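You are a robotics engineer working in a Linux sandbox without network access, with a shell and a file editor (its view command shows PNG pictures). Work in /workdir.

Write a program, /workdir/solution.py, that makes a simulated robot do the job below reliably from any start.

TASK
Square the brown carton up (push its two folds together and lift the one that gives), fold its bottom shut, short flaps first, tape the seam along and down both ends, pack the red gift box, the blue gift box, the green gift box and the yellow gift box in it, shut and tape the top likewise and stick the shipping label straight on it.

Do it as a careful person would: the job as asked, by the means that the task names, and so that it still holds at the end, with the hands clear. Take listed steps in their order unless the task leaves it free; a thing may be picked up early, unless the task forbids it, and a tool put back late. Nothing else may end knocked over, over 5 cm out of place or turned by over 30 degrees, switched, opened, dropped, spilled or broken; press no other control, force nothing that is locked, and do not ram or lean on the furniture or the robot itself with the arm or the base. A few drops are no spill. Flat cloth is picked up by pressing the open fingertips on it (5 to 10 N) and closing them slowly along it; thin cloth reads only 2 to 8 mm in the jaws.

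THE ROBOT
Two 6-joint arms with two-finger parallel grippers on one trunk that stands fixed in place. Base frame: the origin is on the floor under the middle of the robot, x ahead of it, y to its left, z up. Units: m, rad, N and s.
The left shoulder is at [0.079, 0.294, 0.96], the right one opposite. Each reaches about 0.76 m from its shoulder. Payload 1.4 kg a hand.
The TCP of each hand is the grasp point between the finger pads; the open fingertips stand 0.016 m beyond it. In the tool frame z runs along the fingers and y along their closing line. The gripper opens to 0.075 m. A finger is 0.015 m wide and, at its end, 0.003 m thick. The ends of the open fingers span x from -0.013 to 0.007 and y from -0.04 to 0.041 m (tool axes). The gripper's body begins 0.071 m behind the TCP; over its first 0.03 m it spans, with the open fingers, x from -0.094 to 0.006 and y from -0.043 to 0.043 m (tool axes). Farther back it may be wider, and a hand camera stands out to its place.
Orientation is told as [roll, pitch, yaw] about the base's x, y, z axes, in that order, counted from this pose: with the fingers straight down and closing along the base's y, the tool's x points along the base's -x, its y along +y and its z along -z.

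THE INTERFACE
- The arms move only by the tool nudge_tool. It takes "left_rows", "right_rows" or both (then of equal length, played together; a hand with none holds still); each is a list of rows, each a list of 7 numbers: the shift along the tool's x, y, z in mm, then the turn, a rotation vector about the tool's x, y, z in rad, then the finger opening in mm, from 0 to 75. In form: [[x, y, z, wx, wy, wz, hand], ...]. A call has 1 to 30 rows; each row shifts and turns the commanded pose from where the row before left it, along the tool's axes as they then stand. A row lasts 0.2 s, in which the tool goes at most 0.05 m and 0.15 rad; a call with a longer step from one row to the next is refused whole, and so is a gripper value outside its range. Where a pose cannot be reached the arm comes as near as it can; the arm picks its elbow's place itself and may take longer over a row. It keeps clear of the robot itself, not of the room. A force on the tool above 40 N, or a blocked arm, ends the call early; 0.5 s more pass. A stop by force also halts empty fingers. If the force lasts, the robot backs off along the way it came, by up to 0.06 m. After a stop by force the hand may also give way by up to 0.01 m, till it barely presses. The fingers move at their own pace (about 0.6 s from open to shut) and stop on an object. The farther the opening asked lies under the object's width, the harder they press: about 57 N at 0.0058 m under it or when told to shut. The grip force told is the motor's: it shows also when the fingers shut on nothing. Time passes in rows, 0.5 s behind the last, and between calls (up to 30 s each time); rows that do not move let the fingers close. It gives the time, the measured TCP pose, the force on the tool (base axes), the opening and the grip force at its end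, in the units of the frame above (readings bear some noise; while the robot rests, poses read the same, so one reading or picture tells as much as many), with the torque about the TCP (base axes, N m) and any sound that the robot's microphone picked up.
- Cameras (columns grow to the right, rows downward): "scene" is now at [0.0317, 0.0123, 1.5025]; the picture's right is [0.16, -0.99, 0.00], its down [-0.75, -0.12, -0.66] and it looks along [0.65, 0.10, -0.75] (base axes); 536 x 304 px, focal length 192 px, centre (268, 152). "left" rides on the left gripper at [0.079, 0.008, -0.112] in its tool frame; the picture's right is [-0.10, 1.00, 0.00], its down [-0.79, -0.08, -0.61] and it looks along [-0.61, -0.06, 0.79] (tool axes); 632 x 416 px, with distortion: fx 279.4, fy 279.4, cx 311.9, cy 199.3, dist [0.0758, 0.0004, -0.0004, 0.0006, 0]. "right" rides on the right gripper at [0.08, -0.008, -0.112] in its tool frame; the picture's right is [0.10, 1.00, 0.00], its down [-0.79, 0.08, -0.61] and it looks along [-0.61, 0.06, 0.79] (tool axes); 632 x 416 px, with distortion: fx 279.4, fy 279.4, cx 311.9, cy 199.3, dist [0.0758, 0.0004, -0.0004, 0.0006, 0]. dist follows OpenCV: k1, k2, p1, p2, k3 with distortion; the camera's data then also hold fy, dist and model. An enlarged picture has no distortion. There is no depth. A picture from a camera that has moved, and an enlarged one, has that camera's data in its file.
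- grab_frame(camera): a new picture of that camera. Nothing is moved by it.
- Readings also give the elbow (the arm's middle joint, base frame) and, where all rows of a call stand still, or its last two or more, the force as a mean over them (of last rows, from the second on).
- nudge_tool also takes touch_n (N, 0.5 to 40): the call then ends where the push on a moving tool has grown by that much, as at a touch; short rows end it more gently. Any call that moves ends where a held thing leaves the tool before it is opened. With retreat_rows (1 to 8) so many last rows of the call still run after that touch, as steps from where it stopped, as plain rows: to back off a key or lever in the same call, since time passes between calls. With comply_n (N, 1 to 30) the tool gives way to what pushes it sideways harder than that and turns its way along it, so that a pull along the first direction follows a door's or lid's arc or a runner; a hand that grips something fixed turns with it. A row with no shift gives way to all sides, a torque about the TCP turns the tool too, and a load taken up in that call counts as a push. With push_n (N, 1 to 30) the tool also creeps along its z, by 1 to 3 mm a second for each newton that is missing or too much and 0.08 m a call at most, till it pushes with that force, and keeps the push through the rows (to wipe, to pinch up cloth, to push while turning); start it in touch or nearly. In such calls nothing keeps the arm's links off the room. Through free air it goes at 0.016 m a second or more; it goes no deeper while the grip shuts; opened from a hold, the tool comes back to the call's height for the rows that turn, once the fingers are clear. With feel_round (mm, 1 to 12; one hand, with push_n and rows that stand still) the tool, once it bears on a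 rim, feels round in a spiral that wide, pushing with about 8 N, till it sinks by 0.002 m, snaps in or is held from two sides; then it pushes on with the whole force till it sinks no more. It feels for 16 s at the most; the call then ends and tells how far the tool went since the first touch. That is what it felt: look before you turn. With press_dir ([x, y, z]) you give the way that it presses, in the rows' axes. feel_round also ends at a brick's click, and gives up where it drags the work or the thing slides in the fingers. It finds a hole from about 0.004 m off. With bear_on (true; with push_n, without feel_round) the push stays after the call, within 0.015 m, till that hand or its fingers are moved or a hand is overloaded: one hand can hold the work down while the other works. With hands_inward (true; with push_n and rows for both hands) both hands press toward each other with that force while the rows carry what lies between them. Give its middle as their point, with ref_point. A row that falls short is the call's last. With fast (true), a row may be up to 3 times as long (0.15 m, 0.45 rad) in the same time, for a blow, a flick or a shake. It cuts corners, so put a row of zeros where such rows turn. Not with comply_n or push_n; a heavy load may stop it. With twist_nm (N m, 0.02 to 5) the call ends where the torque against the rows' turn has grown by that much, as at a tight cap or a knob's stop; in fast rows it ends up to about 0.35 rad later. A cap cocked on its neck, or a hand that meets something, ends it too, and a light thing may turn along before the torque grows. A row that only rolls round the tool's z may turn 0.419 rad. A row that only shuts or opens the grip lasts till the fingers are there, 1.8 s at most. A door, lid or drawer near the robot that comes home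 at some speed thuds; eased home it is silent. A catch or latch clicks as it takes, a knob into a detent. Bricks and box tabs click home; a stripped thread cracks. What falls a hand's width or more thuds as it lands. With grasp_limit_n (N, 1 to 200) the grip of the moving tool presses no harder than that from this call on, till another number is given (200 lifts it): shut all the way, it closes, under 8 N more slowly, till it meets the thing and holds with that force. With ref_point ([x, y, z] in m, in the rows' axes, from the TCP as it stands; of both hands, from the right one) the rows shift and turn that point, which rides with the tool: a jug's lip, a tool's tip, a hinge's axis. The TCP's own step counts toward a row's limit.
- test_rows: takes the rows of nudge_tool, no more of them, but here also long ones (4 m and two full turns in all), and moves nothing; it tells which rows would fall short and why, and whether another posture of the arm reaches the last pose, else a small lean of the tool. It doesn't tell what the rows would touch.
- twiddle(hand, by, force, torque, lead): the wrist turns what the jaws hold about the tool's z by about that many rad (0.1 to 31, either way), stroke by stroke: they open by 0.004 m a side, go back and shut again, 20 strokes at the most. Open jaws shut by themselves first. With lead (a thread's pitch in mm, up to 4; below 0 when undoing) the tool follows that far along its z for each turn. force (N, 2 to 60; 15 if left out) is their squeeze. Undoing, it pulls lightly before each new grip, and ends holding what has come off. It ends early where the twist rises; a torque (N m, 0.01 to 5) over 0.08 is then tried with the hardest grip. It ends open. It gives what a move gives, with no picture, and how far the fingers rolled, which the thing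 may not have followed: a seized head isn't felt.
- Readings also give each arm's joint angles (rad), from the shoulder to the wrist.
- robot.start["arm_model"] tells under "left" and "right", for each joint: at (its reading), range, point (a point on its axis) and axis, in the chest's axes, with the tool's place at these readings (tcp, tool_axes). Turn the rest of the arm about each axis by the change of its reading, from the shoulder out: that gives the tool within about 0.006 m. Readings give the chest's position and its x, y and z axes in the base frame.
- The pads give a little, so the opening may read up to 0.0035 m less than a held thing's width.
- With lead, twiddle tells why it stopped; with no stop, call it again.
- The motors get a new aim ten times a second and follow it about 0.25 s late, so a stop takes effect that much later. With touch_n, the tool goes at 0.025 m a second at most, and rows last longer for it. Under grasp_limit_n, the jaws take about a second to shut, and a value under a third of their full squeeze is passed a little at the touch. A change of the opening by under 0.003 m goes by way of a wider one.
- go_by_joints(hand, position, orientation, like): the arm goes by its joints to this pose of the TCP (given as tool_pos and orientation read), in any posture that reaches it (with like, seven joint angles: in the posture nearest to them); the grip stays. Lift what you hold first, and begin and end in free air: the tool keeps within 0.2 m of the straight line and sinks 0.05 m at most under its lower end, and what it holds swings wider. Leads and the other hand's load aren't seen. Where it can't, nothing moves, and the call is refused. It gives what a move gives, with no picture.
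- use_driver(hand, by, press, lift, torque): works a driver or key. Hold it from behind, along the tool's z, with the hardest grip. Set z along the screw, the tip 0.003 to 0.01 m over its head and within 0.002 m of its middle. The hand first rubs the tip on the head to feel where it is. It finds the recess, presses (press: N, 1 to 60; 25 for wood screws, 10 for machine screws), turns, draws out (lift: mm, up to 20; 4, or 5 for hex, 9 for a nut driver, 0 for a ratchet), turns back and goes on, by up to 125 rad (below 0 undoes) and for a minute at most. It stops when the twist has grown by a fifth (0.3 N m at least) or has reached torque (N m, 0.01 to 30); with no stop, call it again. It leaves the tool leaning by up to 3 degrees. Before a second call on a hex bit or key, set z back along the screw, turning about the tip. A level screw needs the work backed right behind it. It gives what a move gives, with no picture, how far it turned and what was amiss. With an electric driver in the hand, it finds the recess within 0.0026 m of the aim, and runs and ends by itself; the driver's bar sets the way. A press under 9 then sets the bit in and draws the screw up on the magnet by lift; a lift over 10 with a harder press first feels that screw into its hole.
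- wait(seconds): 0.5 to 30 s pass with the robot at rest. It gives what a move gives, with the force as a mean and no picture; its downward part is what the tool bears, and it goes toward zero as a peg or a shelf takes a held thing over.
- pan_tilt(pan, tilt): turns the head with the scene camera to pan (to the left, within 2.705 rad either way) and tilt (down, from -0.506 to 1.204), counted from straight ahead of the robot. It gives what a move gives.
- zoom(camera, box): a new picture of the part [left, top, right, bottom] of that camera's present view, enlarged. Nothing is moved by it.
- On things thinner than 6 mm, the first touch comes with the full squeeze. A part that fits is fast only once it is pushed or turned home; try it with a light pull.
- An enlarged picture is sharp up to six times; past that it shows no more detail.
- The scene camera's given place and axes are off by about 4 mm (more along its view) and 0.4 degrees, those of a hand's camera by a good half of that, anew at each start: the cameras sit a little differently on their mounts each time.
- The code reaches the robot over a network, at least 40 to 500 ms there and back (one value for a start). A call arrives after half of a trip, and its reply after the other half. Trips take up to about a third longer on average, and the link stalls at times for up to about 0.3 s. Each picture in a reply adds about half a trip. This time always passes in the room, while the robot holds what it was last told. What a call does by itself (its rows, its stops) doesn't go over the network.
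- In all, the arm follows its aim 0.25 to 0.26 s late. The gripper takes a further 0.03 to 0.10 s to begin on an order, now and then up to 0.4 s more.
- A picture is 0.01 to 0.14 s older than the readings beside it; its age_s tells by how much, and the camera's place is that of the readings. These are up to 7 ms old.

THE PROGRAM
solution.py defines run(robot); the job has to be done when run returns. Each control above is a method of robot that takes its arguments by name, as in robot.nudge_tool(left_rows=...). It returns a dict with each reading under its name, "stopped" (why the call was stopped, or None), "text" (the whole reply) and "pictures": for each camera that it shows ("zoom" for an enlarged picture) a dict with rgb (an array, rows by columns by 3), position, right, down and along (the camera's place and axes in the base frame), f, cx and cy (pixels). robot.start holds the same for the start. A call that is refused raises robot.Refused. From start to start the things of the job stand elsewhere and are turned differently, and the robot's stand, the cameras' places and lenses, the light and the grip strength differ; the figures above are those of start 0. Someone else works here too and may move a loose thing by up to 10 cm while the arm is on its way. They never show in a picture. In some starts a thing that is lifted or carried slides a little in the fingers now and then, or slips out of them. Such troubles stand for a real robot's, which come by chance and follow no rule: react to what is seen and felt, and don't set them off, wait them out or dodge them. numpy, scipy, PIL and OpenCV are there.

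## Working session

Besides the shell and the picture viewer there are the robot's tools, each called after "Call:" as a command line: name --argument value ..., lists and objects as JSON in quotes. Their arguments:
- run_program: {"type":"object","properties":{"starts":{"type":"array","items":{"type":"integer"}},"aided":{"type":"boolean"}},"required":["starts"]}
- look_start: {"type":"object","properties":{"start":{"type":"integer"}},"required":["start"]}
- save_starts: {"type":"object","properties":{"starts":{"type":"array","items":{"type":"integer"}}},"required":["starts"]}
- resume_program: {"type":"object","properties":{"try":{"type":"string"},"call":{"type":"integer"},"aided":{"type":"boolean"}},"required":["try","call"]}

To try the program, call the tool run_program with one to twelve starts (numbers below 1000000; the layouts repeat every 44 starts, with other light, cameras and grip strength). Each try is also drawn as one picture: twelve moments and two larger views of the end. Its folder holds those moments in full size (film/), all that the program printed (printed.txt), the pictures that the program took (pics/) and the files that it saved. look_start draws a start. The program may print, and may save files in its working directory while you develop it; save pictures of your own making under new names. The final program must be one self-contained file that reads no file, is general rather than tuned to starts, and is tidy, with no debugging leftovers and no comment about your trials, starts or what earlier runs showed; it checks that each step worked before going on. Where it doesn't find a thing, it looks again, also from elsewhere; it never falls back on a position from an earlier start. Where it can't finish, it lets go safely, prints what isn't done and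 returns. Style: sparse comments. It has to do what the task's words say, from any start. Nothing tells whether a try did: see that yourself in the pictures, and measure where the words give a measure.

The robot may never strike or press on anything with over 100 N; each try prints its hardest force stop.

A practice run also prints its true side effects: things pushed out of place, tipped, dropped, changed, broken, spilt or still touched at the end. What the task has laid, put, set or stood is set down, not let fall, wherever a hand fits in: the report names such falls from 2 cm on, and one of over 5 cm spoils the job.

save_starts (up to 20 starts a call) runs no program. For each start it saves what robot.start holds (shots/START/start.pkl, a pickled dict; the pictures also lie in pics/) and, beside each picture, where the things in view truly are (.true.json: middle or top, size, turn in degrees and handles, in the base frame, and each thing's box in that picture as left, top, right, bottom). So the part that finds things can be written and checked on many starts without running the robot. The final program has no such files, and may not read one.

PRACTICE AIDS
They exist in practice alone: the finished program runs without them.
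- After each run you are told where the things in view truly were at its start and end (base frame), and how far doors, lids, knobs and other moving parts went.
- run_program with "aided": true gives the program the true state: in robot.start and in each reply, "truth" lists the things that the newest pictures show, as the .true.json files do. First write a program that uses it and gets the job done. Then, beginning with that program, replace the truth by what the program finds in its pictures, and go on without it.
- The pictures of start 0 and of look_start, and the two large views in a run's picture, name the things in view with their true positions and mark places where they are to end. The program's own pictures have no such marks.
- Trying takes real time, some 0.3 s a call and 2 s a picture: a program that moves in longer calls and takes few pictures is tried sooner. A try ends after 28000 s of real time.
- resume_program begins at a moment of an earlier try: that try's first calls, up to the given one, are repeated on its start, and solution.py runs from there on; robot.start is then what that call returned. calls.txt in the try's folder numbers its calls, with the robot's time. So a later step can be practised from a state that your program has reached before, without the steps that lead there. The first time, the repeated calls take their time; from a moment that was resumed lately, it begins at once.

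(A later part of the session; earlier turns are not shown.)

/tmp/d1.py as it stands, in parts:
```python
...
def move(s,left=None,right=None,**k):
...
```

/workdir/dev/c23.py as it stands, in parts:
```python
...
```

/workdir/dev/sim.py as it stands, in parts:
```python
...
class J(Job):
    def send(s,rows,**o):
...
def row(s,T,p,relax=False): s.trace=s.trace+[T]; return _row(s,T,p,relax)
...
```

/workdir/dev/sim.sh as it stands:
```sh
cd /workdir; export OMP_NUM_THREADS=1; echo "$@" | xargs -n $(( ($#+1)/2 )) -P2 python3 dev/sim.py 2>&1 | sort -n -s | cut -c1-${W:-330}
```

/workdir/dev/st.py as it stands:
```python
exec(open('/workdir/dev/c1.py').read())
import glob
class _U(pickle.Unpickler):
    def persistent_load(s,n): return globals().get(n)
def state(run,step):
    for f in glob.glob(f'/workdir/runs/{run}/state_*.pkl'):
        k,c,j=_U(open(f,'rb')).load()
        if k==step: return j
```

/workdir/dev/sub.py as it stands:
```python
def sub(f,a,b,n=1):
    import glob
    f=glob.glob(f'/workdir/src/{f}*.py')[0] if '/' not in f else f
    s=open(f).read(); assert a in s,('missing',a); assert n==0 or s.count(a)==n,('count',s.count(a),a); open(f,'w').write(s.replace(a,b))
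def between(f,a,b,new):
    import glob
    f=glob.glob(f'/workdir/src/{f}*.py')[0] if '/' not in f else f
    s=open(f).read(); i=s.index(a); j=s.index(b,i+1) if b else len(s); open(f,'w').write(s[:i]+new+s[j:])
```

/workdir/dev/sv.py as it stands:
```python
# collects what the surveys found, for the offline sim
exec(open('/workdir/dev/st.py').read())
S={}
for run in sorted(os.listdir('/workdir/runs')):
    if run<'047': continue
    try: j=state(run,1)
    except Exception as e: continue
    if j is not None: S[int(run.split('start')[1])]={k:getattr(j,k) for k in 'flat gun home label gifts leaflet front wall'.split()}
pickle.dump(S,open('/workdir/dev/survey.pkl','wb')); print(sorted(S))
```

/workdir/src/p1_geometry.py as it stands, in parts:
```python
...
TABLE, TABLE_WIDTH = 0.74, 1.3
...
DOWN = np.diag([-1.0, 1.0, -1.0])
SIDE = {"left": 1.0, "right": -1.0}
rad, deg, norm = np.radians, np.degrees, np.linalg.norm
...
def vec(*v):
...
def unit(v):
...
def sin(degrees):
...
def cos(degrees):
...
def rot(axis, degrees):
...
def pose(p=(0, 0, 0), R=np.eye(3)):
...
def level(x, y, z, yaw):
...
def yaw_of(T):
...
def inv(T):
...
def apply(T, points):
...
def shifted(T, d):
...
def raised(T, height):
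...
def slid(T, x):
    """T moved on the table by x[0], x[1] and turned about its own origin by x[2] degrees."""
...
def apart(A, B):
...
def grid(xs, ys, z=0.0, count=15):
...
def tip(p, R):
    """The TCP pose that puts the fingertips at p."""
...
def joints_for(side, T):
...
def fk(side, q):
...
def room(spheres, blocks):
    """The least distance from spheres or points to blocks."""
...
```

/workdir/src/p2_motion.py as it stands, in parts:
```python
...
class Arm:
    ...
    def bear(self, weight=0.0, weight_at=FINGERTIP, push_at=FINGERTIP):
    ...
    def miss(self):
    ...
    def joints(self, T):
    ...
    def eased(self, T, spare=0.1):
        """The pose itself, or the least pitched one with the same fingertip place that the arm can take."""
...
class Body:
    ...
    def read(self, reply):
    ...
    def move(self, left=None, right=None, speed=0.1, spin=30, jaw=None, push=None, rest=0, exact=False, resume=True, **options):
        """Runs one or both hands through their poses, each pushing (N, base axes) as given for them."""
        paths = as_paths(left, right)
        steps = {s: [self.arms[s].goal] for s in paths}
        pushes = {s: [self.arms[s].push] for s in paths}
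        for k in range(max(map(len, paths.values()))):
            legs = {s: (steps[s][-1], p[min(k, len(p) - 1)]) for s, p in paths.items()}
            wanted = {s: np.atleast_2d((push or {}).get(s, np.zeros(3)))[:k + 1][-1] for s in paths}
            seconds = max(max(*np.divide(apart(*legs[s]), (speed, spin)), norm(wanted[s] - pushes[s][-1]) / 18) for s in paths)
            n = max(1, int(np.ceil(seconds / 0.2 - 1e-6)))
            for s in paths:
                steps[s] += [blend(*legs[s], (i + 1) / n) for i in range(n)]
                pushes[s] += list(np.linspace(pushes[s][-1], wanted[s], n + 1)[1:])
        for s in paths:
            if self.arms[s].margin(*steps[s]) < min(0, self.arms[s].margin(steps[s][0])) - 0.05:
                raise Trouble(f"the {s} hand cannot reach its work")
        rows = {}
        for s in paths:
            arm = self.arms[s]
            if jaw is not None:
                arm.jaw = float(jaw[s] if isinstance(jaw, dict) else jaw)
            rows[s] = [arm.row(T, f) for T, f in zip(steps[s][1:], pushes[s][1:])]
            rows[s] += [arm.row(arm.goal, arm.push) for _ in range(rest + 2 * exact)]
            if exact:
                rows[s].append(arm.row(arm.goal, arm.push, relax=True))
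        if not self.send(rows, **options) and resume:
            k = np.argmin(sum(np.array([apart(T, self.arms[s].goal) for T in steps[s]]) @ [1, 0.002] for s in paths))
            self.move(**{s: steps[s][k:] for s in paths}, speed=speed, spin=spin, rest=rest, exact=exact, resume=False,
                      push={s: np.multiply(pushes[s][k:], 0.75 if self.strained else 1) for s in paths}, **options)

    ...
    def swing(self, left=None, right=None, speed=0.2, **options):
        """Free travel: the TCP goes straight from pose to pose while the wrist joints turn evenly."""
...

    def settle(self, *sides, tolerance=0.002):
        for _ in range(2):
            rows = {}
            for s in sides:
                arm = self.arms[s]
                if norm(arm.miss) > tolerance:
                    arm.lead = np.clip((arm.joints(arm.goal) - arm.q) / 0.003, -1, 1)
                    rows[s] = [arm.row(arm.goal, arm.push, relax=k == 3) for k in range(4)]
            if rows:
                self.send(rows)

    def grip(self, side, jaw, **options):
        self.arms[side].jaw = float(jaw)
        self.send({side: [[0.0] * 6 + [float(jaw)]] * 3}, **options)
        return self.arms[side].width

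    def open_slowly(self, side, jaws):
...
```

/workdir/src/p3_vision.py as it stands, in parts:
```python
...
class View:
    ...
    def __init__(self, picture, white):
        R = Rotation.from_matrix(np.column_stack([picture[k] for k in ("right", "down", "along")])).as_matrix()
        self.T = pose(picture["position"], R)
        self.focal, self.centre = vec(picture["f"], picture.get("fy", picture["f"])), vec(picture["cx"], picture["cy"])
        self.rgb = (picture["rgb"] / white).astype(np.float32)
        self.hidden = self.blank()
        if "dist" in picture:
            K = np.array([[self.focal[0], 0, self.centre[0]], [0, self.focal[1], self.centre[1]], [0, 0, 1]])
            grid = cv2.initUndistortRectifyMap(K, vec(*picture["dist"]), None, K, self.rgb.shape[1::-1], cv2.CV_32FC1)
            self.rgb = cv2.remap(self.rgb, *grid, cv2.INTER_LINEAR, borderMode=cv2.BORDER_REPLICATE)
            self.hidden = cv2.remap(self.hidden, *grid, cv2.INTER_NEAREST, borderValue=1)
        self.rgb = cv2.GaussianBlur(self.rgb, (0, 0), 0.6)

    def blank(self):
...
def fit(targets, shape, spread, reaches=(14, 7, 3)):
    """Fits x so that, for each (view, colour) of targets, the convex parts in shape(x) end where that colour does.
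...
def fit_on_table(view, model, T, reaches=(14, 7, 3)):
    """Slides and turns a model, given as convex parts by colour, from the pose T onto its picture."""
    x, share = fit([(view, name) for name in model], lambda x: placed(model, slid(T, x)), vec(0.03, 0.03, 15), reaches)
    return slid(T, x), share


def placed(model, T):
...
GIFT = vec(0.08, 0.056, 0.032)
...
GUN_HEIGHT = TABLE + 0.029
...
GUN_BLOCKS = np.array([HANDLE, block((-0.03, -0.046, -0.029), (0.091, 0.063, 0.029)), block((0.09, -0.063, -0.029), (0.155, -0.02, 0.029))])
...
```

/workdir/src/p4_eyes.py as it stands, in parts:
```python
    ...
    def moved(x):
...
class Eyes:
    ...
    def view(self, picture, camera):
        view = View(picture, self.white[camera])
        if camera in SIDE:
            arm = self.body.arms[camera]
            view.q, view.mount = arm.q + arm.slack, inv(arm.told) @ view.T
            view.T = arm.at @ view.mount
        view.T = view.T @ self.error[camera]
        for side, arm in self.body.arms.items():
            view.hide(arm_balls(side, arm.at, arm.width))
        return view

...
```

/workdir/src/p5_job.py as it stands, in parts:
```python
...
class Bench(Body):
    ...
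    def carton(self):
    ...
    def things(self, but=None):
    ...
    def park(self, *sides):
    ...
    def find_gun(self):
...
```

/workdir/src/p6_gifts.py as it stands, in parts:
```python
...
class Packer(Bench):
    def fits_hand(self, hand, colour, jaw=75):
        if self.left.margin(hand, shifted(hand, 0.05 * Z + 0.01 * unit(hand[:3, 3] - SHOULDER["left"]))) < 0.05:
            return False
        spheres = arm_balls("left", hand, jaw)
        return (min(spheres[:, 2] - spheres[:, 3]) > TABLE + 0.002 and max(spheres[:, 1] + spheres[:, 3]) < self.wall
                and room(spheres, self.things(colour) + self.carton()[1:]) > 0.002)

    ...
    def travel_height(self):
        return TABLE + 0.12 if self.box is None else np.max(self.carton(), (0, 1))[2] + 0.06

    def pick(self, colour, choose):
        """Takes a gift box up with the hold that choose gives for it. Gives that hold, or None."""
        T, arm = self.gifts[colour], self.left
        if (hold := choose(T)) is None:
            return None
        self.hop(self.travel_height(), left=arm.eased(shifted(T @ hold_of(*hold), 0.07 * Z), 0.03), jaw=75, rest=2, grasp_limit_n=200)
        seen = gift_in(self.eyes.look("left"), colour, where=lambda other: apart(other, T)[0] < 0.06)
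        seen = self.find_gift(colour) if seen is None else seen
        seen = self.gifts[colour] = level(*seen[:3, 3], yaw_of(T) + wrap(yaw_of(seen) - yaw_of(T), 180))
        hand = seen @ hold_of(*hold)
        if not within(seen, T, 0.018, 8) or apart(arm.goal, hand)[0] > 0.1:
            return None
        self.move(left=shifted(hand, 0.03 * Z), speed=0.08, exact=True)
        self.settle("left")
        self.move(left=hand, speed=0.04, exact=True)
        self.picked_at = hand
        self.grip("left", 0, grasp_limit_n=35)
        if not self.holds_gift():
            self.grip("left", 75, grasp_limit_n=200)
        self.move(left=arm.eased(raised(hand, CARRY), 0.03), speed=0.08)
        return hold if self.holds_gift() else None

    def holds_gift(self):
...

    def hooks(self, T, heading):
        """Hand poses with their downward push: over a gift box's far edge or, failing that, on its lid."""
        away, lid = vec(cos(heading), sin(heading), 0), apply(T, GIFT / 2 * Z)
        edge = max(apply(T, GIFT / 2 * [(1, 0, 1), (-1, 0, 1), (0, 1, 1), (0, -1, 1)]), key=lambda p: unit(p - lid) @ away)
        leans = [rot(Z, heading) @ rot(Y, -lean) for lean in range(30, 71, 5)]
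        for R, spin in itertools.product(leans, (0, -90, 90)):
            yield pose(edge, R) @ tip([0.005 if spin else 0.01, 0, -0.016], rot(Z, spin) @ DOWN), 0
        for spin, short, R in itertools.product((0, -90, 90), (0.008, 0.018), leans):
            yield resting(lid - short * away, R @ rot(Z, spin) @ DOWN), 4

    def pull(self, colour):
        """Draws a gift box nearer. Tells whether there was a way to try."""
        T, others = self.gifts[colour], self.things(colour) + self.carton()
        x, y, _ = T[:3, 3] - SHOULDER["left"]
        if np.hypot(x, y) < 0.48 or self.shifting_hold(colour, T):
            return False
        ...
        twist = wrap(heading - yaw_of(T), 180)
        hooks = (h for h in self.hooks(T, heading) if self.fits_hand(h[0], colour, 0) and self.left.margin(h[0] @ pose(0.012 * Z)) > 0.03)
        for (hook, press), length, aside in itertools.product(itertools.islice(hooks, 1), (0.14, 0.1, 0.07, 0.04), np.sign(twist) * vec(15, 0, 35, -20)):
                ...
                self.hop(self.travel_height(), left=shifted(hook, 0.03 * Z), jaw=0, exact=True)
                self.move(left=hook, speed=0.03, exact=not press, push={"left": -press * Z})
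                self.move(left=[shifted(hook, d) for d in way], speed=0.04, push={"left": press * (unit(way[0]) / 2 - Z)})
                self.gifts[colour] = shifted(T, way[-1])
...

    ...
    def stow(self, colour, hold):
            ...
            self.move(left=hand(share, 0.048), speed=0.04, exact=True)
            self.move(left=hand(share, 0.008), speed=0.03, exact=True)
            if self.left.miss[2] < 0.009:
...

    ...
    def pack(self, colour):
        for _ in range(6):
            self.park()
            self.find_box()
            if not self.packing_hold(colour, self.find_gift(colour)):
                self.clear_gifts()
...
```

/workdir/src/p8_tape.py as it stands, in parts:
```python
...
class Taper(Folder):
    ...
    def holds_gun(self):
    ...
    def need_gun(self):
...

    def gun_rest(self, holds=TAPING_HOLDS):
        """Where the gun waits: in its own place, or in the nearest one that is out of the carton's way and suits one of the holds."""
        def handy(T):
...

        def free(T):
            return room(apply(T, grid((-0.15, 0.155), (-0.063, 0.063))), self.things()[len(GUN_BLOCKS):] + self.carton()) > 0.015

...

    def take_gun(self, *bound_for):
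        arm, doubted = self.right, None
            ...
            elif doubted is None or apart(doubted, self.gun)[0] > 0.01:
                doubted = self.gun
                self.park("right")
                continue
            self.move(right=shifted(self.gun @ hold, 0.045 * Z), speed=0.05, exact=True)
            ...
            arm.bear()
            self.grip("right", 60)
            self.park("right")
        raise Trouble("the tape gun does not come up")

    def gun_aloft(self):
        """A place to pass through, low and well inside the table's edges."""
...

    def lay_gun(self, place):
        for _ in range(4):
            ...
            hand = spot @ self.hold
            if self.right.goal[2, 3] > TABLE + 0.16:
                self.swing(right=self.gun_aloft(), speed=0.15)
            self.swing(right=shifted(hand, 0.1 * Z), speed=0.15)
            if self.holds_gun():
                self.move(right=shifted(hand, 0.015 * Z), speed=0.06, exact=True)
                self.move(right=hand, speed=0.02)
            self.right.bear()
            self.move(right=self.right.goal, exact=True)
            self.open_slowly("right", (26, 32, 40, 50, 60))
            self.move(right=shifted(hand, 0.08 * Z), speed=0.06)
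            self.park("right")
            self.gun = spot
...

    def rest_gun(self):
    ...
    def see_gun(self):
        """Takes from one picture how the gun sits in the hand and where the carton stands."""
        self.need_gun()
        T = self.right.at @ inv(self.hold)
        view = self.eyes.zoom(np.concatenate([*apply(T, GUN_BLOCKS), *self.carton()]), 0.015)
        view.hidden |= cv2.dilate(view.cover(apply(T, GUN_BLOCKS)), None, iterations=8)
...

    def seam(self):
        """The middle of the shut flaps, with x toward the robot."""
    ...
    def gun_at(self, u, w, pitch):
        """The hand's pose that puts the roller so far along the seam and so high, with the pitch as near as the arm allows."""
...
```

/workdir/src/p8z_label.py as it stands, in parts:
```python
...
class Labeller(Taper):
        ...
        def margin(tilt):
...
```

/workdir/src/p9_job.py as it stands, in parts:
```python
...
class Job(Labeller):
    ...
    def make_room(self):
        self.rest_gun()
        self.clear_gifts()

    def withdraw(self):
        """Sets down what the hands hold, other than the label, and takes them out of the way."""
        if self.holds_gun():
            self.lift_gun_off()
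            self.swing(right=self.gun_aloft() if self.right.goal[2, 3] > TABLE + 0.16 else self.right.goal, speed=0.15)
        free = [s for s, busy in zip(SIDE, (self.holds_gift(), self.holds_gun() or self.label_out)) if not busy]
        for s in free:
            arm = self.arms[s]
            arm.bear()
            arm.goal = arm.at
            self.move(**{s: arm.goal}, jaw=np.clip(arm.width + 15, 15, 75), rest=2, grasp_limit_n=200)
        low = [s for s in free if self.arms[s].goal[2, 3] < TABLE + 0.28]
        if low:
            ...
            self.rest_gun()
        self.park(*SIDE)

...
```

```bash
cd /workdir && grep -n "settle(" src/*.py; cat > /tmp/e1.py <<'E'
exec(open('/workdir/dev/sub.py').read())
between('p2','    def settle(','    def grip(','''    def settle(self, side, tolerance=0.002):
        arm, goal = self.arms[side], self.arms[side].goal
        for gain in (0, 0.8):
            if norm(arm.miss) > tolerance:
                arm.lead = np.clip((arm.joints(goal) - arm.q) / 0.003, -1, 1)
                beyond = shifted(goal, -gain * np.clip(arm.miss, -0.007, 0.007))
                self.send({side: [arm.row(beyond, arm.push) for _ in range(3)] + [arm.row(goal, arm.push, relax=True)]})

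''')
sub('p2','''        if not self.send(rows, **options) and resume:
''','''        if not self.send(rows, **options) and resume and not any(arm.weight and arm.width < 5 for arm in self.arms.values()):
''')
sub('p3','''    x, share = fit([(view, name) for name in model], lambda x: placed(model, slid(T, x)), vec(0.03, 0.03, 15), reaches)
    return slid(T, x), share''','''    moved = lambda x: shifted(slid(T, x), x[3] * Z)
    x, share = fit([(view, name) for name in model], lambda x: placed(model, moved(x)), vec(0.03, 0.03, 15, view.height_doubt), reaches)
    return moved(x), share''')
sub('p3','''        self.hidden = self.blank()
        if "dist"''','''        self.hidden, self.height_doubt = self.blank(), 1e-5
        if "dist"''')
sub('p4','''            view.T = arm.at @ view.mount
''','''            view.T, view.height_doubt = arm.at @ view.mount, 0.003
''')
sub('p6','''max(spheres[:, 1] + spheres[:, 3]) < self.wall
''','''max(spheres[:, 1] + spheres[:, 3]) < self.wall + 0.025
''')
sub('p6','''        self.grip("left", 0, grasp_limit_n=35)
        if not self.holds_gift():''','''        if arm.miss[2] < 0.006:
            self.grip("left", 0, grasp_limit_n=35)
        if not self.holds_gift():''')
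between('p6','''    def hooks(self''','''    def pull(''','')
between('p6','''        hooks = (h for h in self.hooks''','''            way = [''','''        away = vec(cos(heading), sin(heading), 0)
        edge = max(apply(T, GIFT / 2 * [(1, 0, 1), (-1, 0, 1), (0, 1, 1), (0, -1, 1)]), key=lambda p: unit((p - T[:3, 3])[:2]) @ away[:2])
        hooks = (pose(edge - short * (away + Z / 4), rot(Z, heading) @ rot(Y, -lean)) @ tip([0.005 if spin else 0.01, 0, -0.016], rot(Z, spin) @ DOWN)
                 for short in (0, 0.007, 0.015, 0.025, 0.04, 0.055) for lean in range(30, 71, 5) for spin in (0, -90, 90))
        hook = next((H for H in hooks if self.fits_hand(H, colour, 0) and self.left.margin(H @ pose(0.008 * Z)) > 0.03), None)
        for length, aside in itertools.product((0.14, 0.1, 0.07, 0.04), np.sign(twist) * vec(15, 0, 35, -20) if hook is not None else ()):
''')
sub('p6','''speed=0.03, exact=not press, push={"left": -press * Z})''','''speed=0.03, exact=True)''')
sub('p6',''', speed=0.04, push={"left": press * (unit(way[0]) / 2 - Z)})''',''', speed=0.04, push={"left": -Z})''')
sub('p6','''"""Draws a gift box nearer. Tells''','''"""Draws a gift box nearer with the fingers hooked over its far edge, or as near to that as they reach. Tells''')
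sub('p6','''np.max(self.carton(), (0, 1))[2] + 0.06''','''np.max(self.carton(), (0, 1))[2] + 0.075''')
between('p8_','''        def free(T):''','''    def take_gun''','''        spots = sorted(self.gun_spots(np.clip(yaw_of(self.home), -10, 15)), key=lambda T: apart(T, self.home))
        return self.home if handy(self.home) else next((T for T in spots if self.gun_room(T) > 0.015 and handy(slid(T, (-0.01, 0.02, 0)))), self.home)

''')
sub('p8_','''    def gun_rest(self''','''    def gun_spots(self, yaw):
        return [level(x, y, GUN_HEIGHT, yaw) for x in np.arange(max(0.38, self.front + 0.12), 0.58, 0.015) for y in np.arange(-0.55, -0.26, 0.02)]

    def gun_room(self, T):
        return room(apply(T, grid((-0.15, 0.155), (-0.063, 0.063))), self.things()[len(GUN_BLOCKS):] + self.carton())

    def gun_rest(self''')
between('p8_','''    def gun_aloft''','''    def lay_gun''','''    def gun_way(self):
        """Poses by which the gun is turned upright, low over a free part of the table, and raised beside the carton."""
        spot = max(self.gun_spots(0), key=lambda T: 6 * min(self.gun_room(T), 0.04) + T[1, 3] - abs(T[0, 3] - max(0.42, self.front + 0.2)))
        start, end = (joints_for("right", T) for T in (shifted(spot @ self.hold, 0.1 * Z), self.gun_at(-0.15, 0.04, 55)))
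        way = []
        for share, up in ((0, 0.09), (0.25, 0.04), (0.5, 0.04), (0.75, 0.04), (0.85, self.seam()[2, 3] - TABLE + 0.02)):
            R = (fk("right", start + share * (end - start) * [-0.7, 1, 1, 1, 1, 1]) @ inv(self.hold))[:3, :3]
            way.append(pose([*spot[:2, 3], TABLE + up - (GUN_BLOCKS @ R[2]).min()], R) @ self.hold)
        return way

''')
sub('p8_','''            if self.right.goal[2, 3] > TABLE + 0.16:
                self.swing(right=self.gun_aloft(), speed=0.15)
            self.swing(right=shifted(hand, 0.1 * Z), speed=0.15)
            if self.holds_gun():
                self.move(right=shifted(hand, 0.015 * Z), speed=0.06, exact=True)
                self.move(right=hand, speed=0.02)
            self.right.bear()
            self.move(right=self.right.goal, exact=True)
            self.open_slowly("right", (26, 32, 40, 50, 60))
            self.move(right=shifted(hand, 0.08 * Z), speed=0.06)
''','''            upright = (self.right.goal @ inv(self.hold))[2, 2] < 0.5
            self.swing(right=(self.gun_way()[::-1] if upright else []) + [shifted(hand, 0.1 * Z)], speed=0.15)
            if self.holds_gun():
                self.move(right=shifted(hand, 0.015 * Z), speed=0.06, exact=True)
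            if self.holds_gun():
                self.move(right=hand, speed=0.02)
            self.right.bear()
            self.move(right=self.right.goal, exact=True)
            self.open_slowly("right", (26, 32, 40, 50, 60))
            self.move(right=self.right.eased(raised(self.right.goal, TABLE + 0.1), 0), speed=0.06)
''')
sub('p8_','''                    self.swing(right=self.gun_aloft(), speed=0.15)
                else:''','''                    self.swing(right=self.gun_way() + [self.gun_at(-0.15, 0.04, 55)], speed=0.15, exact=True)
                else:''')
sub('p8_','''        self.need_gun()
        self.swing(right=self.gun_at(-0.15, 0.04, 55), speed=0.15, exact=True)
''','')
sub('p8_','''        arm.bear()
        for _ in range(6):
            self.find_gun()''','''        for _ in range(6):
            arm.bear()
            self.park("right")
            self.find_gun()''')
sub('p8_','''                doubted = self.gun
                self.park("right")
''','''                doubted = self.gun
''')
sub('p8_','''            arm.bear()
            self.grip("right", 60)
            self.park("right")
''','''            self.grip("right", 60)
''')
sub('p9','''            self.swing(right=self.gun_aloft() if self.right.goal[2, 3] > TABLE + 0.16 else self.right.goal, speed=0.15)
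''','''            self.rest_gun()
''')
sub('p9','''        if self.holds_gun():
            self.rest_gun()
        self.park(*SIDE)''','''        self.park(*SIDE)''')
sub('p9','''(self.holds_gift(), self.holds_gun() or self.label_out)''','''(self.holds_gift(), self.label_out)''')
E
python3 /tmp/e1.py; python3 dev/sv.py >/dev/null; cat > dev/simq.sh <<'E'
W=${W:-330} bash /workdir/dev/sim.sh "$@" | sed 's/park:[0-9]*\/wall-[0-9]*//; s/take_label:[0-9]*\/rfeeder[-0-9]*//g'
E
bash dev/simq.sh 21 22 27 29 55 4 24 3 13 18; python3 dev/c23.py 059 061
```

```text
src/p2_motion.py:223:    def settle(self, *sides, tolerance=0.002):
src/p6_gifts.py:66:        self.settle("left")
src/p8_tape.py:56:            self.settle("right")
src/p8z_label.py:32:        self.settle("right", tolerance=0.004)
3 [ 0.42 -0.07] y ['green']GgTrbgyT 1055s 386c cpu11  shift:95/wall-7 put:80/wall-7 put:81/wall-7 put:82/wall-7 put:84/wall-7  start_long_flap:270/arms11  
4 [ 0.42 -0.07] ryb []TrbgyT 1084s 403c cpu11    
13 [ 0.4  -0.05] ygr []TrbgyT 1071s 393c cpu10  shift:95/wall-7 put:80/wall-7 put:81/wall-7 put:82/wall-7 put:84/wall-7  pick:58/wall-24 pick:65/wall-24 pick:66/wall-24 pick:67/wall-24 pick:73/wall-24 stow:147/wall-6 fly_roller:170/Gfit-2 inch:181/Gfit-10  
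18 [ 0.42 -0.07] byGg []TrbgyT 1093s 403c cpu10    
21 [ 0.4  -0.07] yG ['green']GgTrbgyT 1069s 392c cpu13   bring_flat:25/lgreen-3 start_long_flap:270/arms11  
22 [ 0.42 -0.07] yGg []TrbgyT 1073s 389c cpu12   shift:95/wall-14 put:80/wall-14 put:81/wall-14 put:82/wall-14 put:84/wall-14 pick:58/wall-21 pick:65/wall-21 pick:66/wall-22 pick:67/wall-21 pick:73/wall-21 stow:147/wall-6  
24 [0.37 0.09] yrbg []TrbgyT 1143s 425c cpu11   roll:150/lmargin14 push_box:111/rfeeder1 
27 [ 0.39 -0.06] ygr []TrbgyT 1061s 393c cpu10  shift:95/wall-17 put:80/wall-17 put:81/wall-17 put:82/wall-17 put:84/wall-17   
29 [ 0.42 -0.07] Tg []TrbgyTT 1084s 402c cpu11    
55 [0.37 0.09] Tgbry []TrbgyTT 1178s 434c cpu11  roll:150/lmargin14 inch:181/Gfit-7  
11 127 [ 4.9264  8.2371 10.8664]
```

```bash
cd /workdir && ls && wc -l src/*.py && ls dev | head -100 && ls tries 2>/dev/null | tail -20
```

```text
dev
m.png
m2.png
pics
runs
shots
solution.py
src
src_bak_047
src_bak_055
src_bak_059
start0
  216 src/p1_geometry.py
  238 src/p2_motion.py
  208 src/p3_vision.py
  224 src/p4_eyes.py
  115 src/p5_job.py
  182 src/p6_gifts.py
  307 src/p7_fold.py
  272 src/p8_tape.py
   81 src/p8z_label.py
   70 src/p9_job.py
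 1913 total
a1.py
a2.py
a3.py
a4.py
b.sh
base0.py
c1.py
c10.py
c11.py
c12.py
c13.py
c14.py
c15.py
c16.py
c17.py
c18.py
c19.py
c2.py
c20.py
c21.py
c22.py
c23.py
c3.py
c4.py
c5.py
c6.py
c7.py
c8.py
c9.py
core.py
debug.py
e1.py
e10.py
e11.py
e12.py
e13.py
e14.py
e15.py
e16.py
e2.py
e3.py
e4.py
e5.py
e6.py
e7.py
e8.py
e9.py
ec.py
f1.py
f2.py
fake.py
g1.py
g2.py
g3.py
k1.py
k10.py
k11.py
k12.py
k13.py
k14.py
k15.py
k16.py
k17.py
k18.py
k19.py
k2.py
k20.py
k3.py
k4.py
k5.py
k6.py
k7.py
k8.py
k9.py
kin.py
last.sh
lib.py
mk.sh
mont.py
n.sh
s.sh
sim.py
sim.sh
sim2.py
simq.sh
st.py
sub.py
survey.pkl
sv.py
t1.py
t2.py
tools.py
x1.py
x10.py
x11.py
x2.py
x3.py
x4.py
x5.py
x6.py
```

```bash
cd /workdir && cat src/p1_geometry.py src/p2_motion.py
```

```text
"""Erects a carton, tapes its bottom, packs four gift boxes, tapes its top and labels it."""
import itertools
import re

import cv2
import numpy as np
from scipy.ndimage import map_coordinates, median_filter
from scipy.optimize import least_squares
from scipy.spatial.transform import Rotation

TABLE, TABLE_WIDTH = 0.74, 1.3
X, Y, Z = np.eye(3)
DOWN = np.diag([-1.0, 1.0, -1.0])
SIDE = {"left": 1.0, "right": -1.0}
rad, deg, norm = np.radians, np.degrees, np.linalg.norm


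class Trouble(Exception):
    pass


# ---------------------------------------------------------------- geometry

def vec(*v):
    return np.array(v, float)


def unit(v):
    return np.asarray(v, float) / norm(v)


def sin(degrees):
    return np.sin(rad(degrees))


def cos(degrees):
    return np.cos(rad(degrees))


def wrap(degrees, period=360):
    return (degrees + period / 2) % period - period / 2


def turn(vector):
    return cv2.Rodrigues(np.array(vector, float))[0]


def turn_of(R):
    return Rotation.from_matrix(R).as_rotvec()


def rot(axis, degrees):
    return turn(unit(axis) * rad(degrees))


def axes(z, x):
    z = unit(z)
    x = unit(x - z * (z @ x))
    return np.column_stack([x, np.cross(z, x), z])


def pose(p=(0, 0, 0), R=np.eye(3)):
    T = np.eye(4)
    T[:3, :3], T[:3, 3] = R, p
    return T


def small(x):
    return pose(x[:3], turn(x[3:6]))


def level(x, y, z, yaw):
    return pose([x, y, z], rot(Z, yaw))


def yaw_of(T):
    return deg(np.arctan2(T[1, 0], T[0, 0]))


def inv(T):
    return pose(-T[:3, :3].T @ T[:3, 3], T[:3, :3].T)


def apply(T, points):
    return np.asarray(points, float) @ T[:3, :3].T + T[:3, 3]


def shifted(T, d):
    return pose(T[:3, 3] + d, T[:3, :3])


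def raised(T, height):
    return shifted(T, max(0.0, height - T[2, 3]) * Z)


def slid(T, x):
    """T moved on the table by x[0], x[1] and turned about its own origin by x[2] degrees."""
    return pose(T[:3, 3] + [x[0], x[1], 0], rot(Z, x[2]) @ T[:3, :3])


def apart(A, B):
    return norm(A[:3, 3] - B[:3, 3]), deg(norm(turn_of(A[:3, :3].T @ B[:3, :3])))


def within(A, B, distance, degrees):
    return bool(np.all(np.less(apart(A, B), (distance, degrees))))


def blend(A, B, s):
    return pose(A[:3, 3] + s * (B[:3, 3] - A[:3, 3]), A[:3, :3] @ turn(turn_of(A[:3, :3].T @ B[:3, :3]) * s))


def block(low, high):
    return np.array(list(itertools.product(*zip(low, high))), float)


def grid(xs, ys, z=0.0, count=15):
    return np.array([[x, y, z] for x in np.linspace(*xs, count) for y in np.linspace(*ys, count)])


def drum(x, y, radius, low, high):
    return np.array([[x + radius * cos(a), y + radius * sin(a), z] for a in range(0, 360, 15) for z in (low, high)])


def both(f):
    return {side: f(side) for side in SIDE}


# ---------------------------------------------------------------- kinematics

LIMITS = np.array([[-2.583, 3.019], [-1.535, 2.059], [0.45, 3.054], [-1.535, 1.535], [0.035, 3.106], [-2.059, 2.059]])
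SHOULDER = both(lambda side: vec(0.06, 0.3 * SIDE[side], 0.96))
FINGERTIP = vec(-0.003, 0, 0.016)


def tip(p, R):
    """The TCP pose that puts the fingertips at p."""
    return pose(p, R) @ pose(-FINGERTIP)


def resting(p, R, jaw=0):
    """The TCP pose with the fingertips over p and their lowest corner at its height."""
    return shifted(tip(p, R), abs(R[2, :2]) @ [0.01, 0.003 + jaw / 2000] * Z)


def joints_for(side, T):
    s = SIDE[side]
    wrist = apply(T, [-0.044, 0, -0.1663]) - SHOULDER[side]
    yaw = np.arctan2(wrist[1], wrist[0])
    M = turn(-yaw * Z) @ T[:3, :3] @ DOWN
    pitch, roll, spin = np.arctan2(M[0, 2], M[2, 2]), -np.arcsin(np.clip(M[1, 2], -1, 1)), np.arctan2(M[1, 0], M[1, 1])
    r = np.hypot(wrist[0], wrist[1]) - 0.02 + 0.074 * np.sin(pitch)
    h = wrist[2] + 0.074 * np.cos(pitch)
    d, a, b = np.hypot(r, h), 0.264, 0.2522
    bend = np.arccos(np.clip((d * d - a * a - b * b) / (2 * a * b), -1, 1))
    shoulder = np.arctan2(r, h) - np.arctan2(b * np.sin(bend), a + b * np.cos(bend))
    elbow = bend + 0.2402
    return vec(-s * yaw, shoulder, elbow, pitch + np.pi - shoulder - elbow, np.pi / 2 + s * roll, s * spin)


def links(side, q):
    """Frames of the upper arm, the forearm, the wrist and the TCP."""
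    s = SIDE[side]
    upper = pose(SHOULDER[side], turn(-s * q[0] * Z)) @ pose([0.02, 0, 0], turn(q[1] * Y))
    fore = upper @ pose([0, 0, 0.264], turn((q[2] - np.pi / 2) * Y))
    wrist = fore @ pose([0.245, 0, 0.06], turn((q[3] - np.pi / 2) * Y))
    hand = wrist @ pose([0, 0, -0.074], turn(s * (q[4] - np.pi / 2) * X) @ turn(s * q[5] * Z) @ DOWN)
    return upper, fore, wrist, hand @ pose([0.044, 0, 0.1663])


def fk(side, q):
    return links(side, q)[-1]


def jacobian(side, q):
    T = fk(side, q)
    changes = [(fk(side, q + d) - T) / 1e-5 for d in np.eye(6) * 1e-5]
    return np.array([np.r_[D[:3, 3], (D[:3, :3] @ T[:3, :3].T)[[2, 0, 1], [1, 2, 0]]] for D in changes]).T


def balls(T, *runs):
    """Rows of (x, y, z, radius) along straight runs, each given by its two ends and a count."""
    rows = np.concatenate([np.linspace(a, b, n) for a, b, n in runs]) / 1000
    return np.column_stack([apply(T, rows[:, :3]), rows[:, 3]])


def hand_balls(side, T, jaw):
    runs = [((-44, 0, -110, 34), (-44, 0, -200, 36), 4), ((-5, 0, -150, 9), (70, 8 * SIDE[side], -125, 9), 6),
            ((88, 8 * SIDE[side], -122, 16),) * 2 + (1,), ((-12, 0, -86, 20), (-76, 0, -86, 20), 3)]
    for s in (-1, 1):
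        y = s * jaw / 2
        runs += [((2, y + 2 * s, 11, 5), (-6, y + 13 * s, -62, 14), 6), ((-9, y + 2 * s, 11, 5), (-62, y + 9 * s, -62, 12), 7),
                 ((-12, 27 * s, -86, 20), (-76, 27 * s, -86, 20), 3)]
    return balls(T, *runs)


def arm_balls(side, T, jaw):
    upper, fore, wrist, _ = links(side, joints_for(side, T))
    return np.concatenate([hand_balls(side, T, jaw), balls(wrist, ((0, 0, 0, 42), (44, 0, -74, 46), 3)),
                           balls(fore, ((10, 0, 50, 46), (245, 0, 60, 36), 8)), balls(upper, ((0, 0, 0, 48), (0, 0, 264, 48), 7))])


def gap(a, b):
    return np.min(norm(a[:, None, :3] - b[:, :3], axis=-1) - a[:, 3:] - b[:, 3])


def room(spheres, blocks):
    """The least distance from spheres or points to blocks."""
    least = 1.0
    for corners in blocks:
        edges = corners[[4, 2, 1]] - corners[0]
        size = norm(edges, axis=1)
        d = abs((spheres[:, :3] - corners.mean(0)) @ (edges.T / size)) - size / 2
        least = min(least, np.min(norm(np.maximum(d, 0), axis=1) + np.minimum(d.max(1), 0) - spheres[:, 3:].sum(1)))
    return least


# ---------------------------------------------------------------- motion

STIFFNESS = vec(80, 80, 80, 10, 10, 10)
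FRICTION = vec(6.5, 7, 7, 24, 19, 15) / 1000
PLAY = 0.002
TRUNK = [block((-0.2, -0.41, 0), (0.15, 0.41, 0.89)), block((-0.1, -0.06, 0), (0.07, 0.06, 0.96))]
RIGHT_SHOULDER = block((0, -0.36, 0.89), (0.12, -0.24, 1))


class Arm:
    """Turns wanted poses and pushes into commands for soft joints with friction, play and false zeros."""

    def __init__(self, side, reading):
        self.side = side
        self.base, self.offset = np.eye(4), np.zeros(6)
        self.q, self.slack = np.zeros(6), np.zeros(6)
        self.jaw = 75.0
        self.bear()
        self.take(reading)
        self.relax()
        self.command = self.told

    def bear(self, weight=0.0, weight_at=FINGERTIP, push_at=FINGERTIP):
        self.weight, self.weight_at, self.push_at = weight, weight_at, push_at

    def take(self, reading):
        R = Rotation.from_euler("xyz", reading[self.side + "_orientation"]).as_matrix() @ DOWN
        self.told = pose(reading[self.side + "_tool_pos"], R)
        q = joints_for(self.side, self.told)
        self.q, self.slack = q, np.clip(self.slack + self.q - q, -PLAY, PLAY)
        self.angles = [float(a) for a in reading[self.side + "_joint angles"]]
        self.width = reading[self.side + "_width"] * 1000

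    @property
    def at(self):
        return self.base @ fk(self.side, self.q + self.slack + self.offset)

    @property
    def end(self):
        return apply(self.at, self.push_at)

    @property
    def miss(self):
        return self.end - apply(self.goal, self.push_at)

    def joints(self, T):
        return joints_for(self.side, inv(self.base) @ T) - self.offset

    def margin(self, *poses):
        """What the joints have to spare (rad). Beyond the stretched arm's reach it falls with the distance."""
        q = np.array([self.joints(T) for T in poses])
        spare = np.minimum(q - LIMITS[:, 0], LIMITS[:, 1] - q)
        for k in np.flatnonzero(q[:, 2] < LIMITS[2, 0]):
            spare[k, 2] = -3 * apart(self.base @ fk(self.side, np.clip(q[k], *LIMITS.T) + self.offset), poses[k])[0]
        camera_off_trunk = room(np.array([apply(T, [0.09, 0, -0.122]) for T in poses]), TRUNK) - 0.033
        return min(spare.min(), 6 * camera_off_trunk)

    def eased(self, T, spare=0.1):
        """The pose itself, or the least pitched one with the same fingertip place that the arm can take."""
        across = turn(-SIDE[self.side] * self.joints(T)[0] * Z) @ Y
        best, most = T, -np.inf
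        for angle in sorted(range(-70, 41, 2), key=abs):
            other = tip(apply(T, FINGERTIP), rot(across, angle) @ T[:3, :3])
            if (margin := self.margin(other)) > spare:
                return other
            if margin > most + 0.005:
                best, most = other, margin
        return best

    def relax(self):
        self.lead, self.push = np.zeros(6), np.zeros(3)
        self.command, self.goal = self.aim(self.q, self.push), self.at

    def give(self, q, push):
        R = fk(self.side, q)[:3, :3]
        lift = self.weight * Z
        wrench = np.r_[push + lift, np.cross(R @ self.push_at, push) + np.cross(R @ self.weight_at, lift)]
        return jacobian(self.side, q).T @ wrench / STIFFNESS if wrench.any() else np.zeros(6)

    def aim(self, q, push):
        """The command for these joint angles. The friction of shoulder and elbow grows with what they bear."""
        upper, *frames = links(self.side, q)
        reach = np.array([(T - upper)[:3, 3] for T in frames]) @ np.cross(upper[:3, 1], Z)
        give = self.give(q, push)
        borne = vec(0, reach @ [0.15, 0.19, 0.07] - give[1], 0.07 - give[2], 0, 0, 0)
        return fk(self.side, np.clip(q + give + self.lead * (FRICTION + 0.19 * abs(borne)), LIMITS[:, 0] + 0.01, LIMITS[:, 1] - 0.01))

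    def row(self, T, push, relax=False):
        q = self.joints(T)
        step = q - self.joints(self.goal)
        self.lead = np.zeros(6) if relax else np.clip(self.lead + np.clip(step / 0.003, -0.7, 0.7), -1, 1)
        d = inv(self.command) @ self.aim(q, push)
        d = blend(np.eye(4), d, 1 / max(1.0, norm(d[:3, 3]) / 0.049, norm(turn_of(d[:3, :3])) / 0.148))
        self.command, self.goal, self.push = self.command @ d, T, push
        return [*(d[:3, 3] * 1000).tolist(), *turn_of(d[:3, :3]).tolist(), self.jaw]

    def command_before(self, rows):
        T = self.command
        for row in reversed(rows):
            T = T @ inv(pose(np.divide(row[:3], 1000), turn(np.array(row[3:6]))))
        return T


def as_paths(left, right):
    return {s: [p] if isinstance(p, np.ndarray) else list(p) for s, p in zip(SIDE, (left, right)) if p is not None}


class Body:
    def __init__(self, robot):
        self.robot = robot
        self.arms = both(lambda s: Arm(s, robot.start))
        self.left, self.right = self.arms.values()
        self.heard, self.wall, self.strained = "", 0.48, False

    def read(self, reply):
        self.heard += " ".join(line for line in reply["text"].split("\n") if line.startswith("heard"))
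        for arm in self.arms.values():
            arm.take(reply)

    def send(self, rows, **options):
        """Plays rows and tells whether they ran to their end."""
        count = len(next(iter(rows.values())))
        size = int(np.ceil(count / np.ceil(count / 30)))
        for k in range(0, count, size):
            try:
                reply = self.robot.nudge_tool(**{s + "_rows": r[k:k + size] for s, r in rows.items()}, **options)
            except self.robot.Refused as refusal:
                reply = {**self.robot.wait(seconds=0.5), "stopped": str(refusal)}
            self.read(reply)
            if reply["stopped"] or "out of reach" in reply["text"]:
                self.strained = "blocked" in reply["text"] and all(self.arms[s].push.any() for s in rows)
                measured, short = "is now the measured" in reply["text"], re.search(r"out of reach.*?row (\d+)", reply["text"])
                for s, arm in self.arms.items():
                    guess = arm.told if measured or s not in rows else arm.command_before(rows[s][k + (int(short[1]) if short else 0):])
                    if s in rows:
                        arm.relax()
                    if s in rows or measured:
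                        self.command_anew(arm, guess)
                if reply["stopped"] and not self.strained and "left the tool" not in reply["text"]:
                    raise Trouble(f"a move was stopped ({reply['stopped']})")
                return False
        return True

    def command_anew(self, arm, guess):
        """Rows count from the last command, which a call that is cut short leaves uncertain."""
        orientation = Rotation.from_matrix(arm.command[:3, :3] @ DOWN).as_euler("xyz")
        try:
            self.read(self.robot.go_by_joints(hand=arm.side, position=arm.command[:3, 3].tolist(), orientation=orientation.tolist(), like=arm.angles))
        except self.robot.Refused:
            arm.command = guess

    def move(self, left=None, right=None, speed=0.1, spin=30, jaw=None, push=None, rest=0, exact=False, resume=True, **options):
        """Runs one or both hands through their poses, each pushing (N, base axes) as given for them."""
        paths = as_paths(left, right)
        steps = {s: [self.arms[s].goal] for s in paths}
        pushes = {s: [self.arms[s].push] for s in paths}
        for k in range(max(map(len, paths.values()))):
            legs = {s: (steps[s][-1], p[min(k, len(p) - 1)]) for s, p in paths.items()}
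            wanted = {s: np.atleast_2d((push or {}).get(s, np.zeros(3)))[:k + 1][-1] for s in paths}
            seconds = max(max(*np.divide(apart(*legs[s]), (speed, spin)), norm(wanted[s] - pushes[s][-1]) / 18) for s in paths)
            n = max(1, int(np.ceil(seconds / 0.2 - 1e-6)))
            for s in paths:
                steps[s] += [blend(*legs[s], (i + 1) / n) for i in range(n)]
                pushes[s] += list(np.linspace(pushes[s][-1], wanted[s], n + 1)[1:])
        for s in paths:
            if self.arms[s].margin(*steps[s]) < min(0, self.arms[s].margin(steps[s][0])) - 0.05:
                raise Trouble(f"the {s} hand cannot reach its work")
        rows = {}
        for s in paths:
            arm = self.arms[s]
            if jaw is not None:
                arm.jaw = float(jaw[s] if isinstance(jaw, dict) else jaw)
            rows[s] = [arm.row(T, f) for T, f in zip(steps[s][1:], pushes[s][1:])]
            rows[s] += [arm.row(arm.goal, arm.push) for _ in range(rest + 2 * exact)]
            if exact:
                rows[s].append(arm.row(arm.goal, arm.push, relax=True))
        if not self.send(rows, **options) and resume and not any(arm.weight and arm.width < 5 for arm in self.arms.values()):
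            k = np.argmin(sum(np.array([apart(T, self.arms[s].goal) for T in steps[s]]) @ [1, 0.002] for s in paths))
            self.move(**{s: steps[s][k:] for s in paths}, speed=speed, spin=spin, rest=rest, exact=exact, resume=False,
                      push={s: np.multiply(pushes[s][k:], 0.75 if self.strained else 1) for s in paths}, **options)

    def rub(self, press, left=None, right=None, drag=0.6, tolerance=0.004, **options):
        """Moves hands that press down on something, making up at each pose for what friction has held them back."""
        paths = as_paths(left, right)
        count = len(next(iter(paths.values())))
        lead = {s: (self.arms[s].at - p[0])[2, 3] * Z for s, p in paths.items()}
        pull = {}
        for k in range(count + 2):
            goals = {s: p[min(k, count - 1)] for s, p in paths.items()}
            for s in paths if k < count else ():
                way = (goals[s] - self.arms[s].at)[:3, 3] * [1, 1, 0]
                pull[s] = drag * way / max(norm(way), 0.008)
            self.move(**{s: shifted(goals[s], lead[s]) for s in paths}, push={s: press * (pull[s] - Z) for s in paths}, **options)
            misses = {s: self.arms[s].end - apply(goals[s], self.arms[s].push_at) for s in paths}
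            lead = {s: np.r_[np.clip(lead[s][:2] - 0.8 * misses[s][:2], -0.04, 0.04), max(misses[s][2], 0)] for s in paths}
            if k >= count - 1 and max(norm(miss[:2]) for miss in misses.values()) < tolerance:
                return

    def swing(self, left=None, right=None, speed=0.2, **options):
        """Free travel: the TCP goes straight from pose to pose while the wrist joints turn evenly."""
        paths = as_paths(left, right)
        steps = {s: [self.arms[s].goal] for s in paths}
        for k in range(max(map(len, paths.values()))):
            legs = {s: (steps[s][-1], p[min(k, len(p) - 1)]) for s, p in paths.items()}
            ends = {s: [joints_for(s, T) for T in legs[s]] for s in paths}
            n = 1 + int(max(max(norm(ends[s][1] - ends[s][0]) / 0.13, apart(*legs[s])[0] / speed / 0.18) for s in paths))
            for s, t in itertools.product(paths, np.linspace(0, 1, n + 1)[1:]):
                by_joints = fk(s, ends[s][0] + t * (ends[s][1] - ends[s][0]))
                straight = pose(blend(*legs[s], t)[:3, 3], by_joints[:3, :3])
                spare = min(0.06, self.arms[s].margin(*legs[s]))
                steps[s].append(legs[s][1] if t == 1 else self.arms[s].eased(self.off_wall(s, straight), spare))
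        return self.move(**{s: p[1:] for s, p in steps.items()}, speed=speed, spin=41, **options)

    def off_wall(self, side, T):
        return shifted(T, min(0, self.wall - 0.012 - max(hand_balls(side, T, 75) @ [0, 1, 0, 1])) * Y)

    def hop(self, height, left=None, right=None, **options):
        """Free travel by way of a height."""
        ways = {s: [self.arms[s].eased(raised(T, height)) for T in (self.arms[s].goal, p[0])] + p for s, p in as_paths(left, right).items()}
        return self.swing(**ways, **options)

    def settle(self, side, tolerance=0.002):
        arm, goal = self.arms[side], self.arms[side].goal
        for gain in (0, 0.8):
            if norm(arm.miss) > tolerance:
                arm.lead = np.clip((arm.joints(goal) - arm.q) / 0.003, -1, 1)
                beyond = shifted(goal, -gain * np.clip(arm.miss, -0.007, 0.007))
                self.send({side: [arm.row(beyond, arm.push) for _ in range(3)] + [arm.row(goal, arm.push, relax=True)]})

    def grip(self, side, jaw, **options):
        self.arms[side].jaw = float(jaw)
        self.send({side: [[0.0] * 6 + [float(jaw)]] * 3}, **options)
        return self.arms[side].width

    def open_slowly(self, side, jaws):
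        self.arms[side].jaw = float(jaws[-1])
        self.send({side: [[0.0] * 6 + [float(jaw)] for jaw in jaws]})
```

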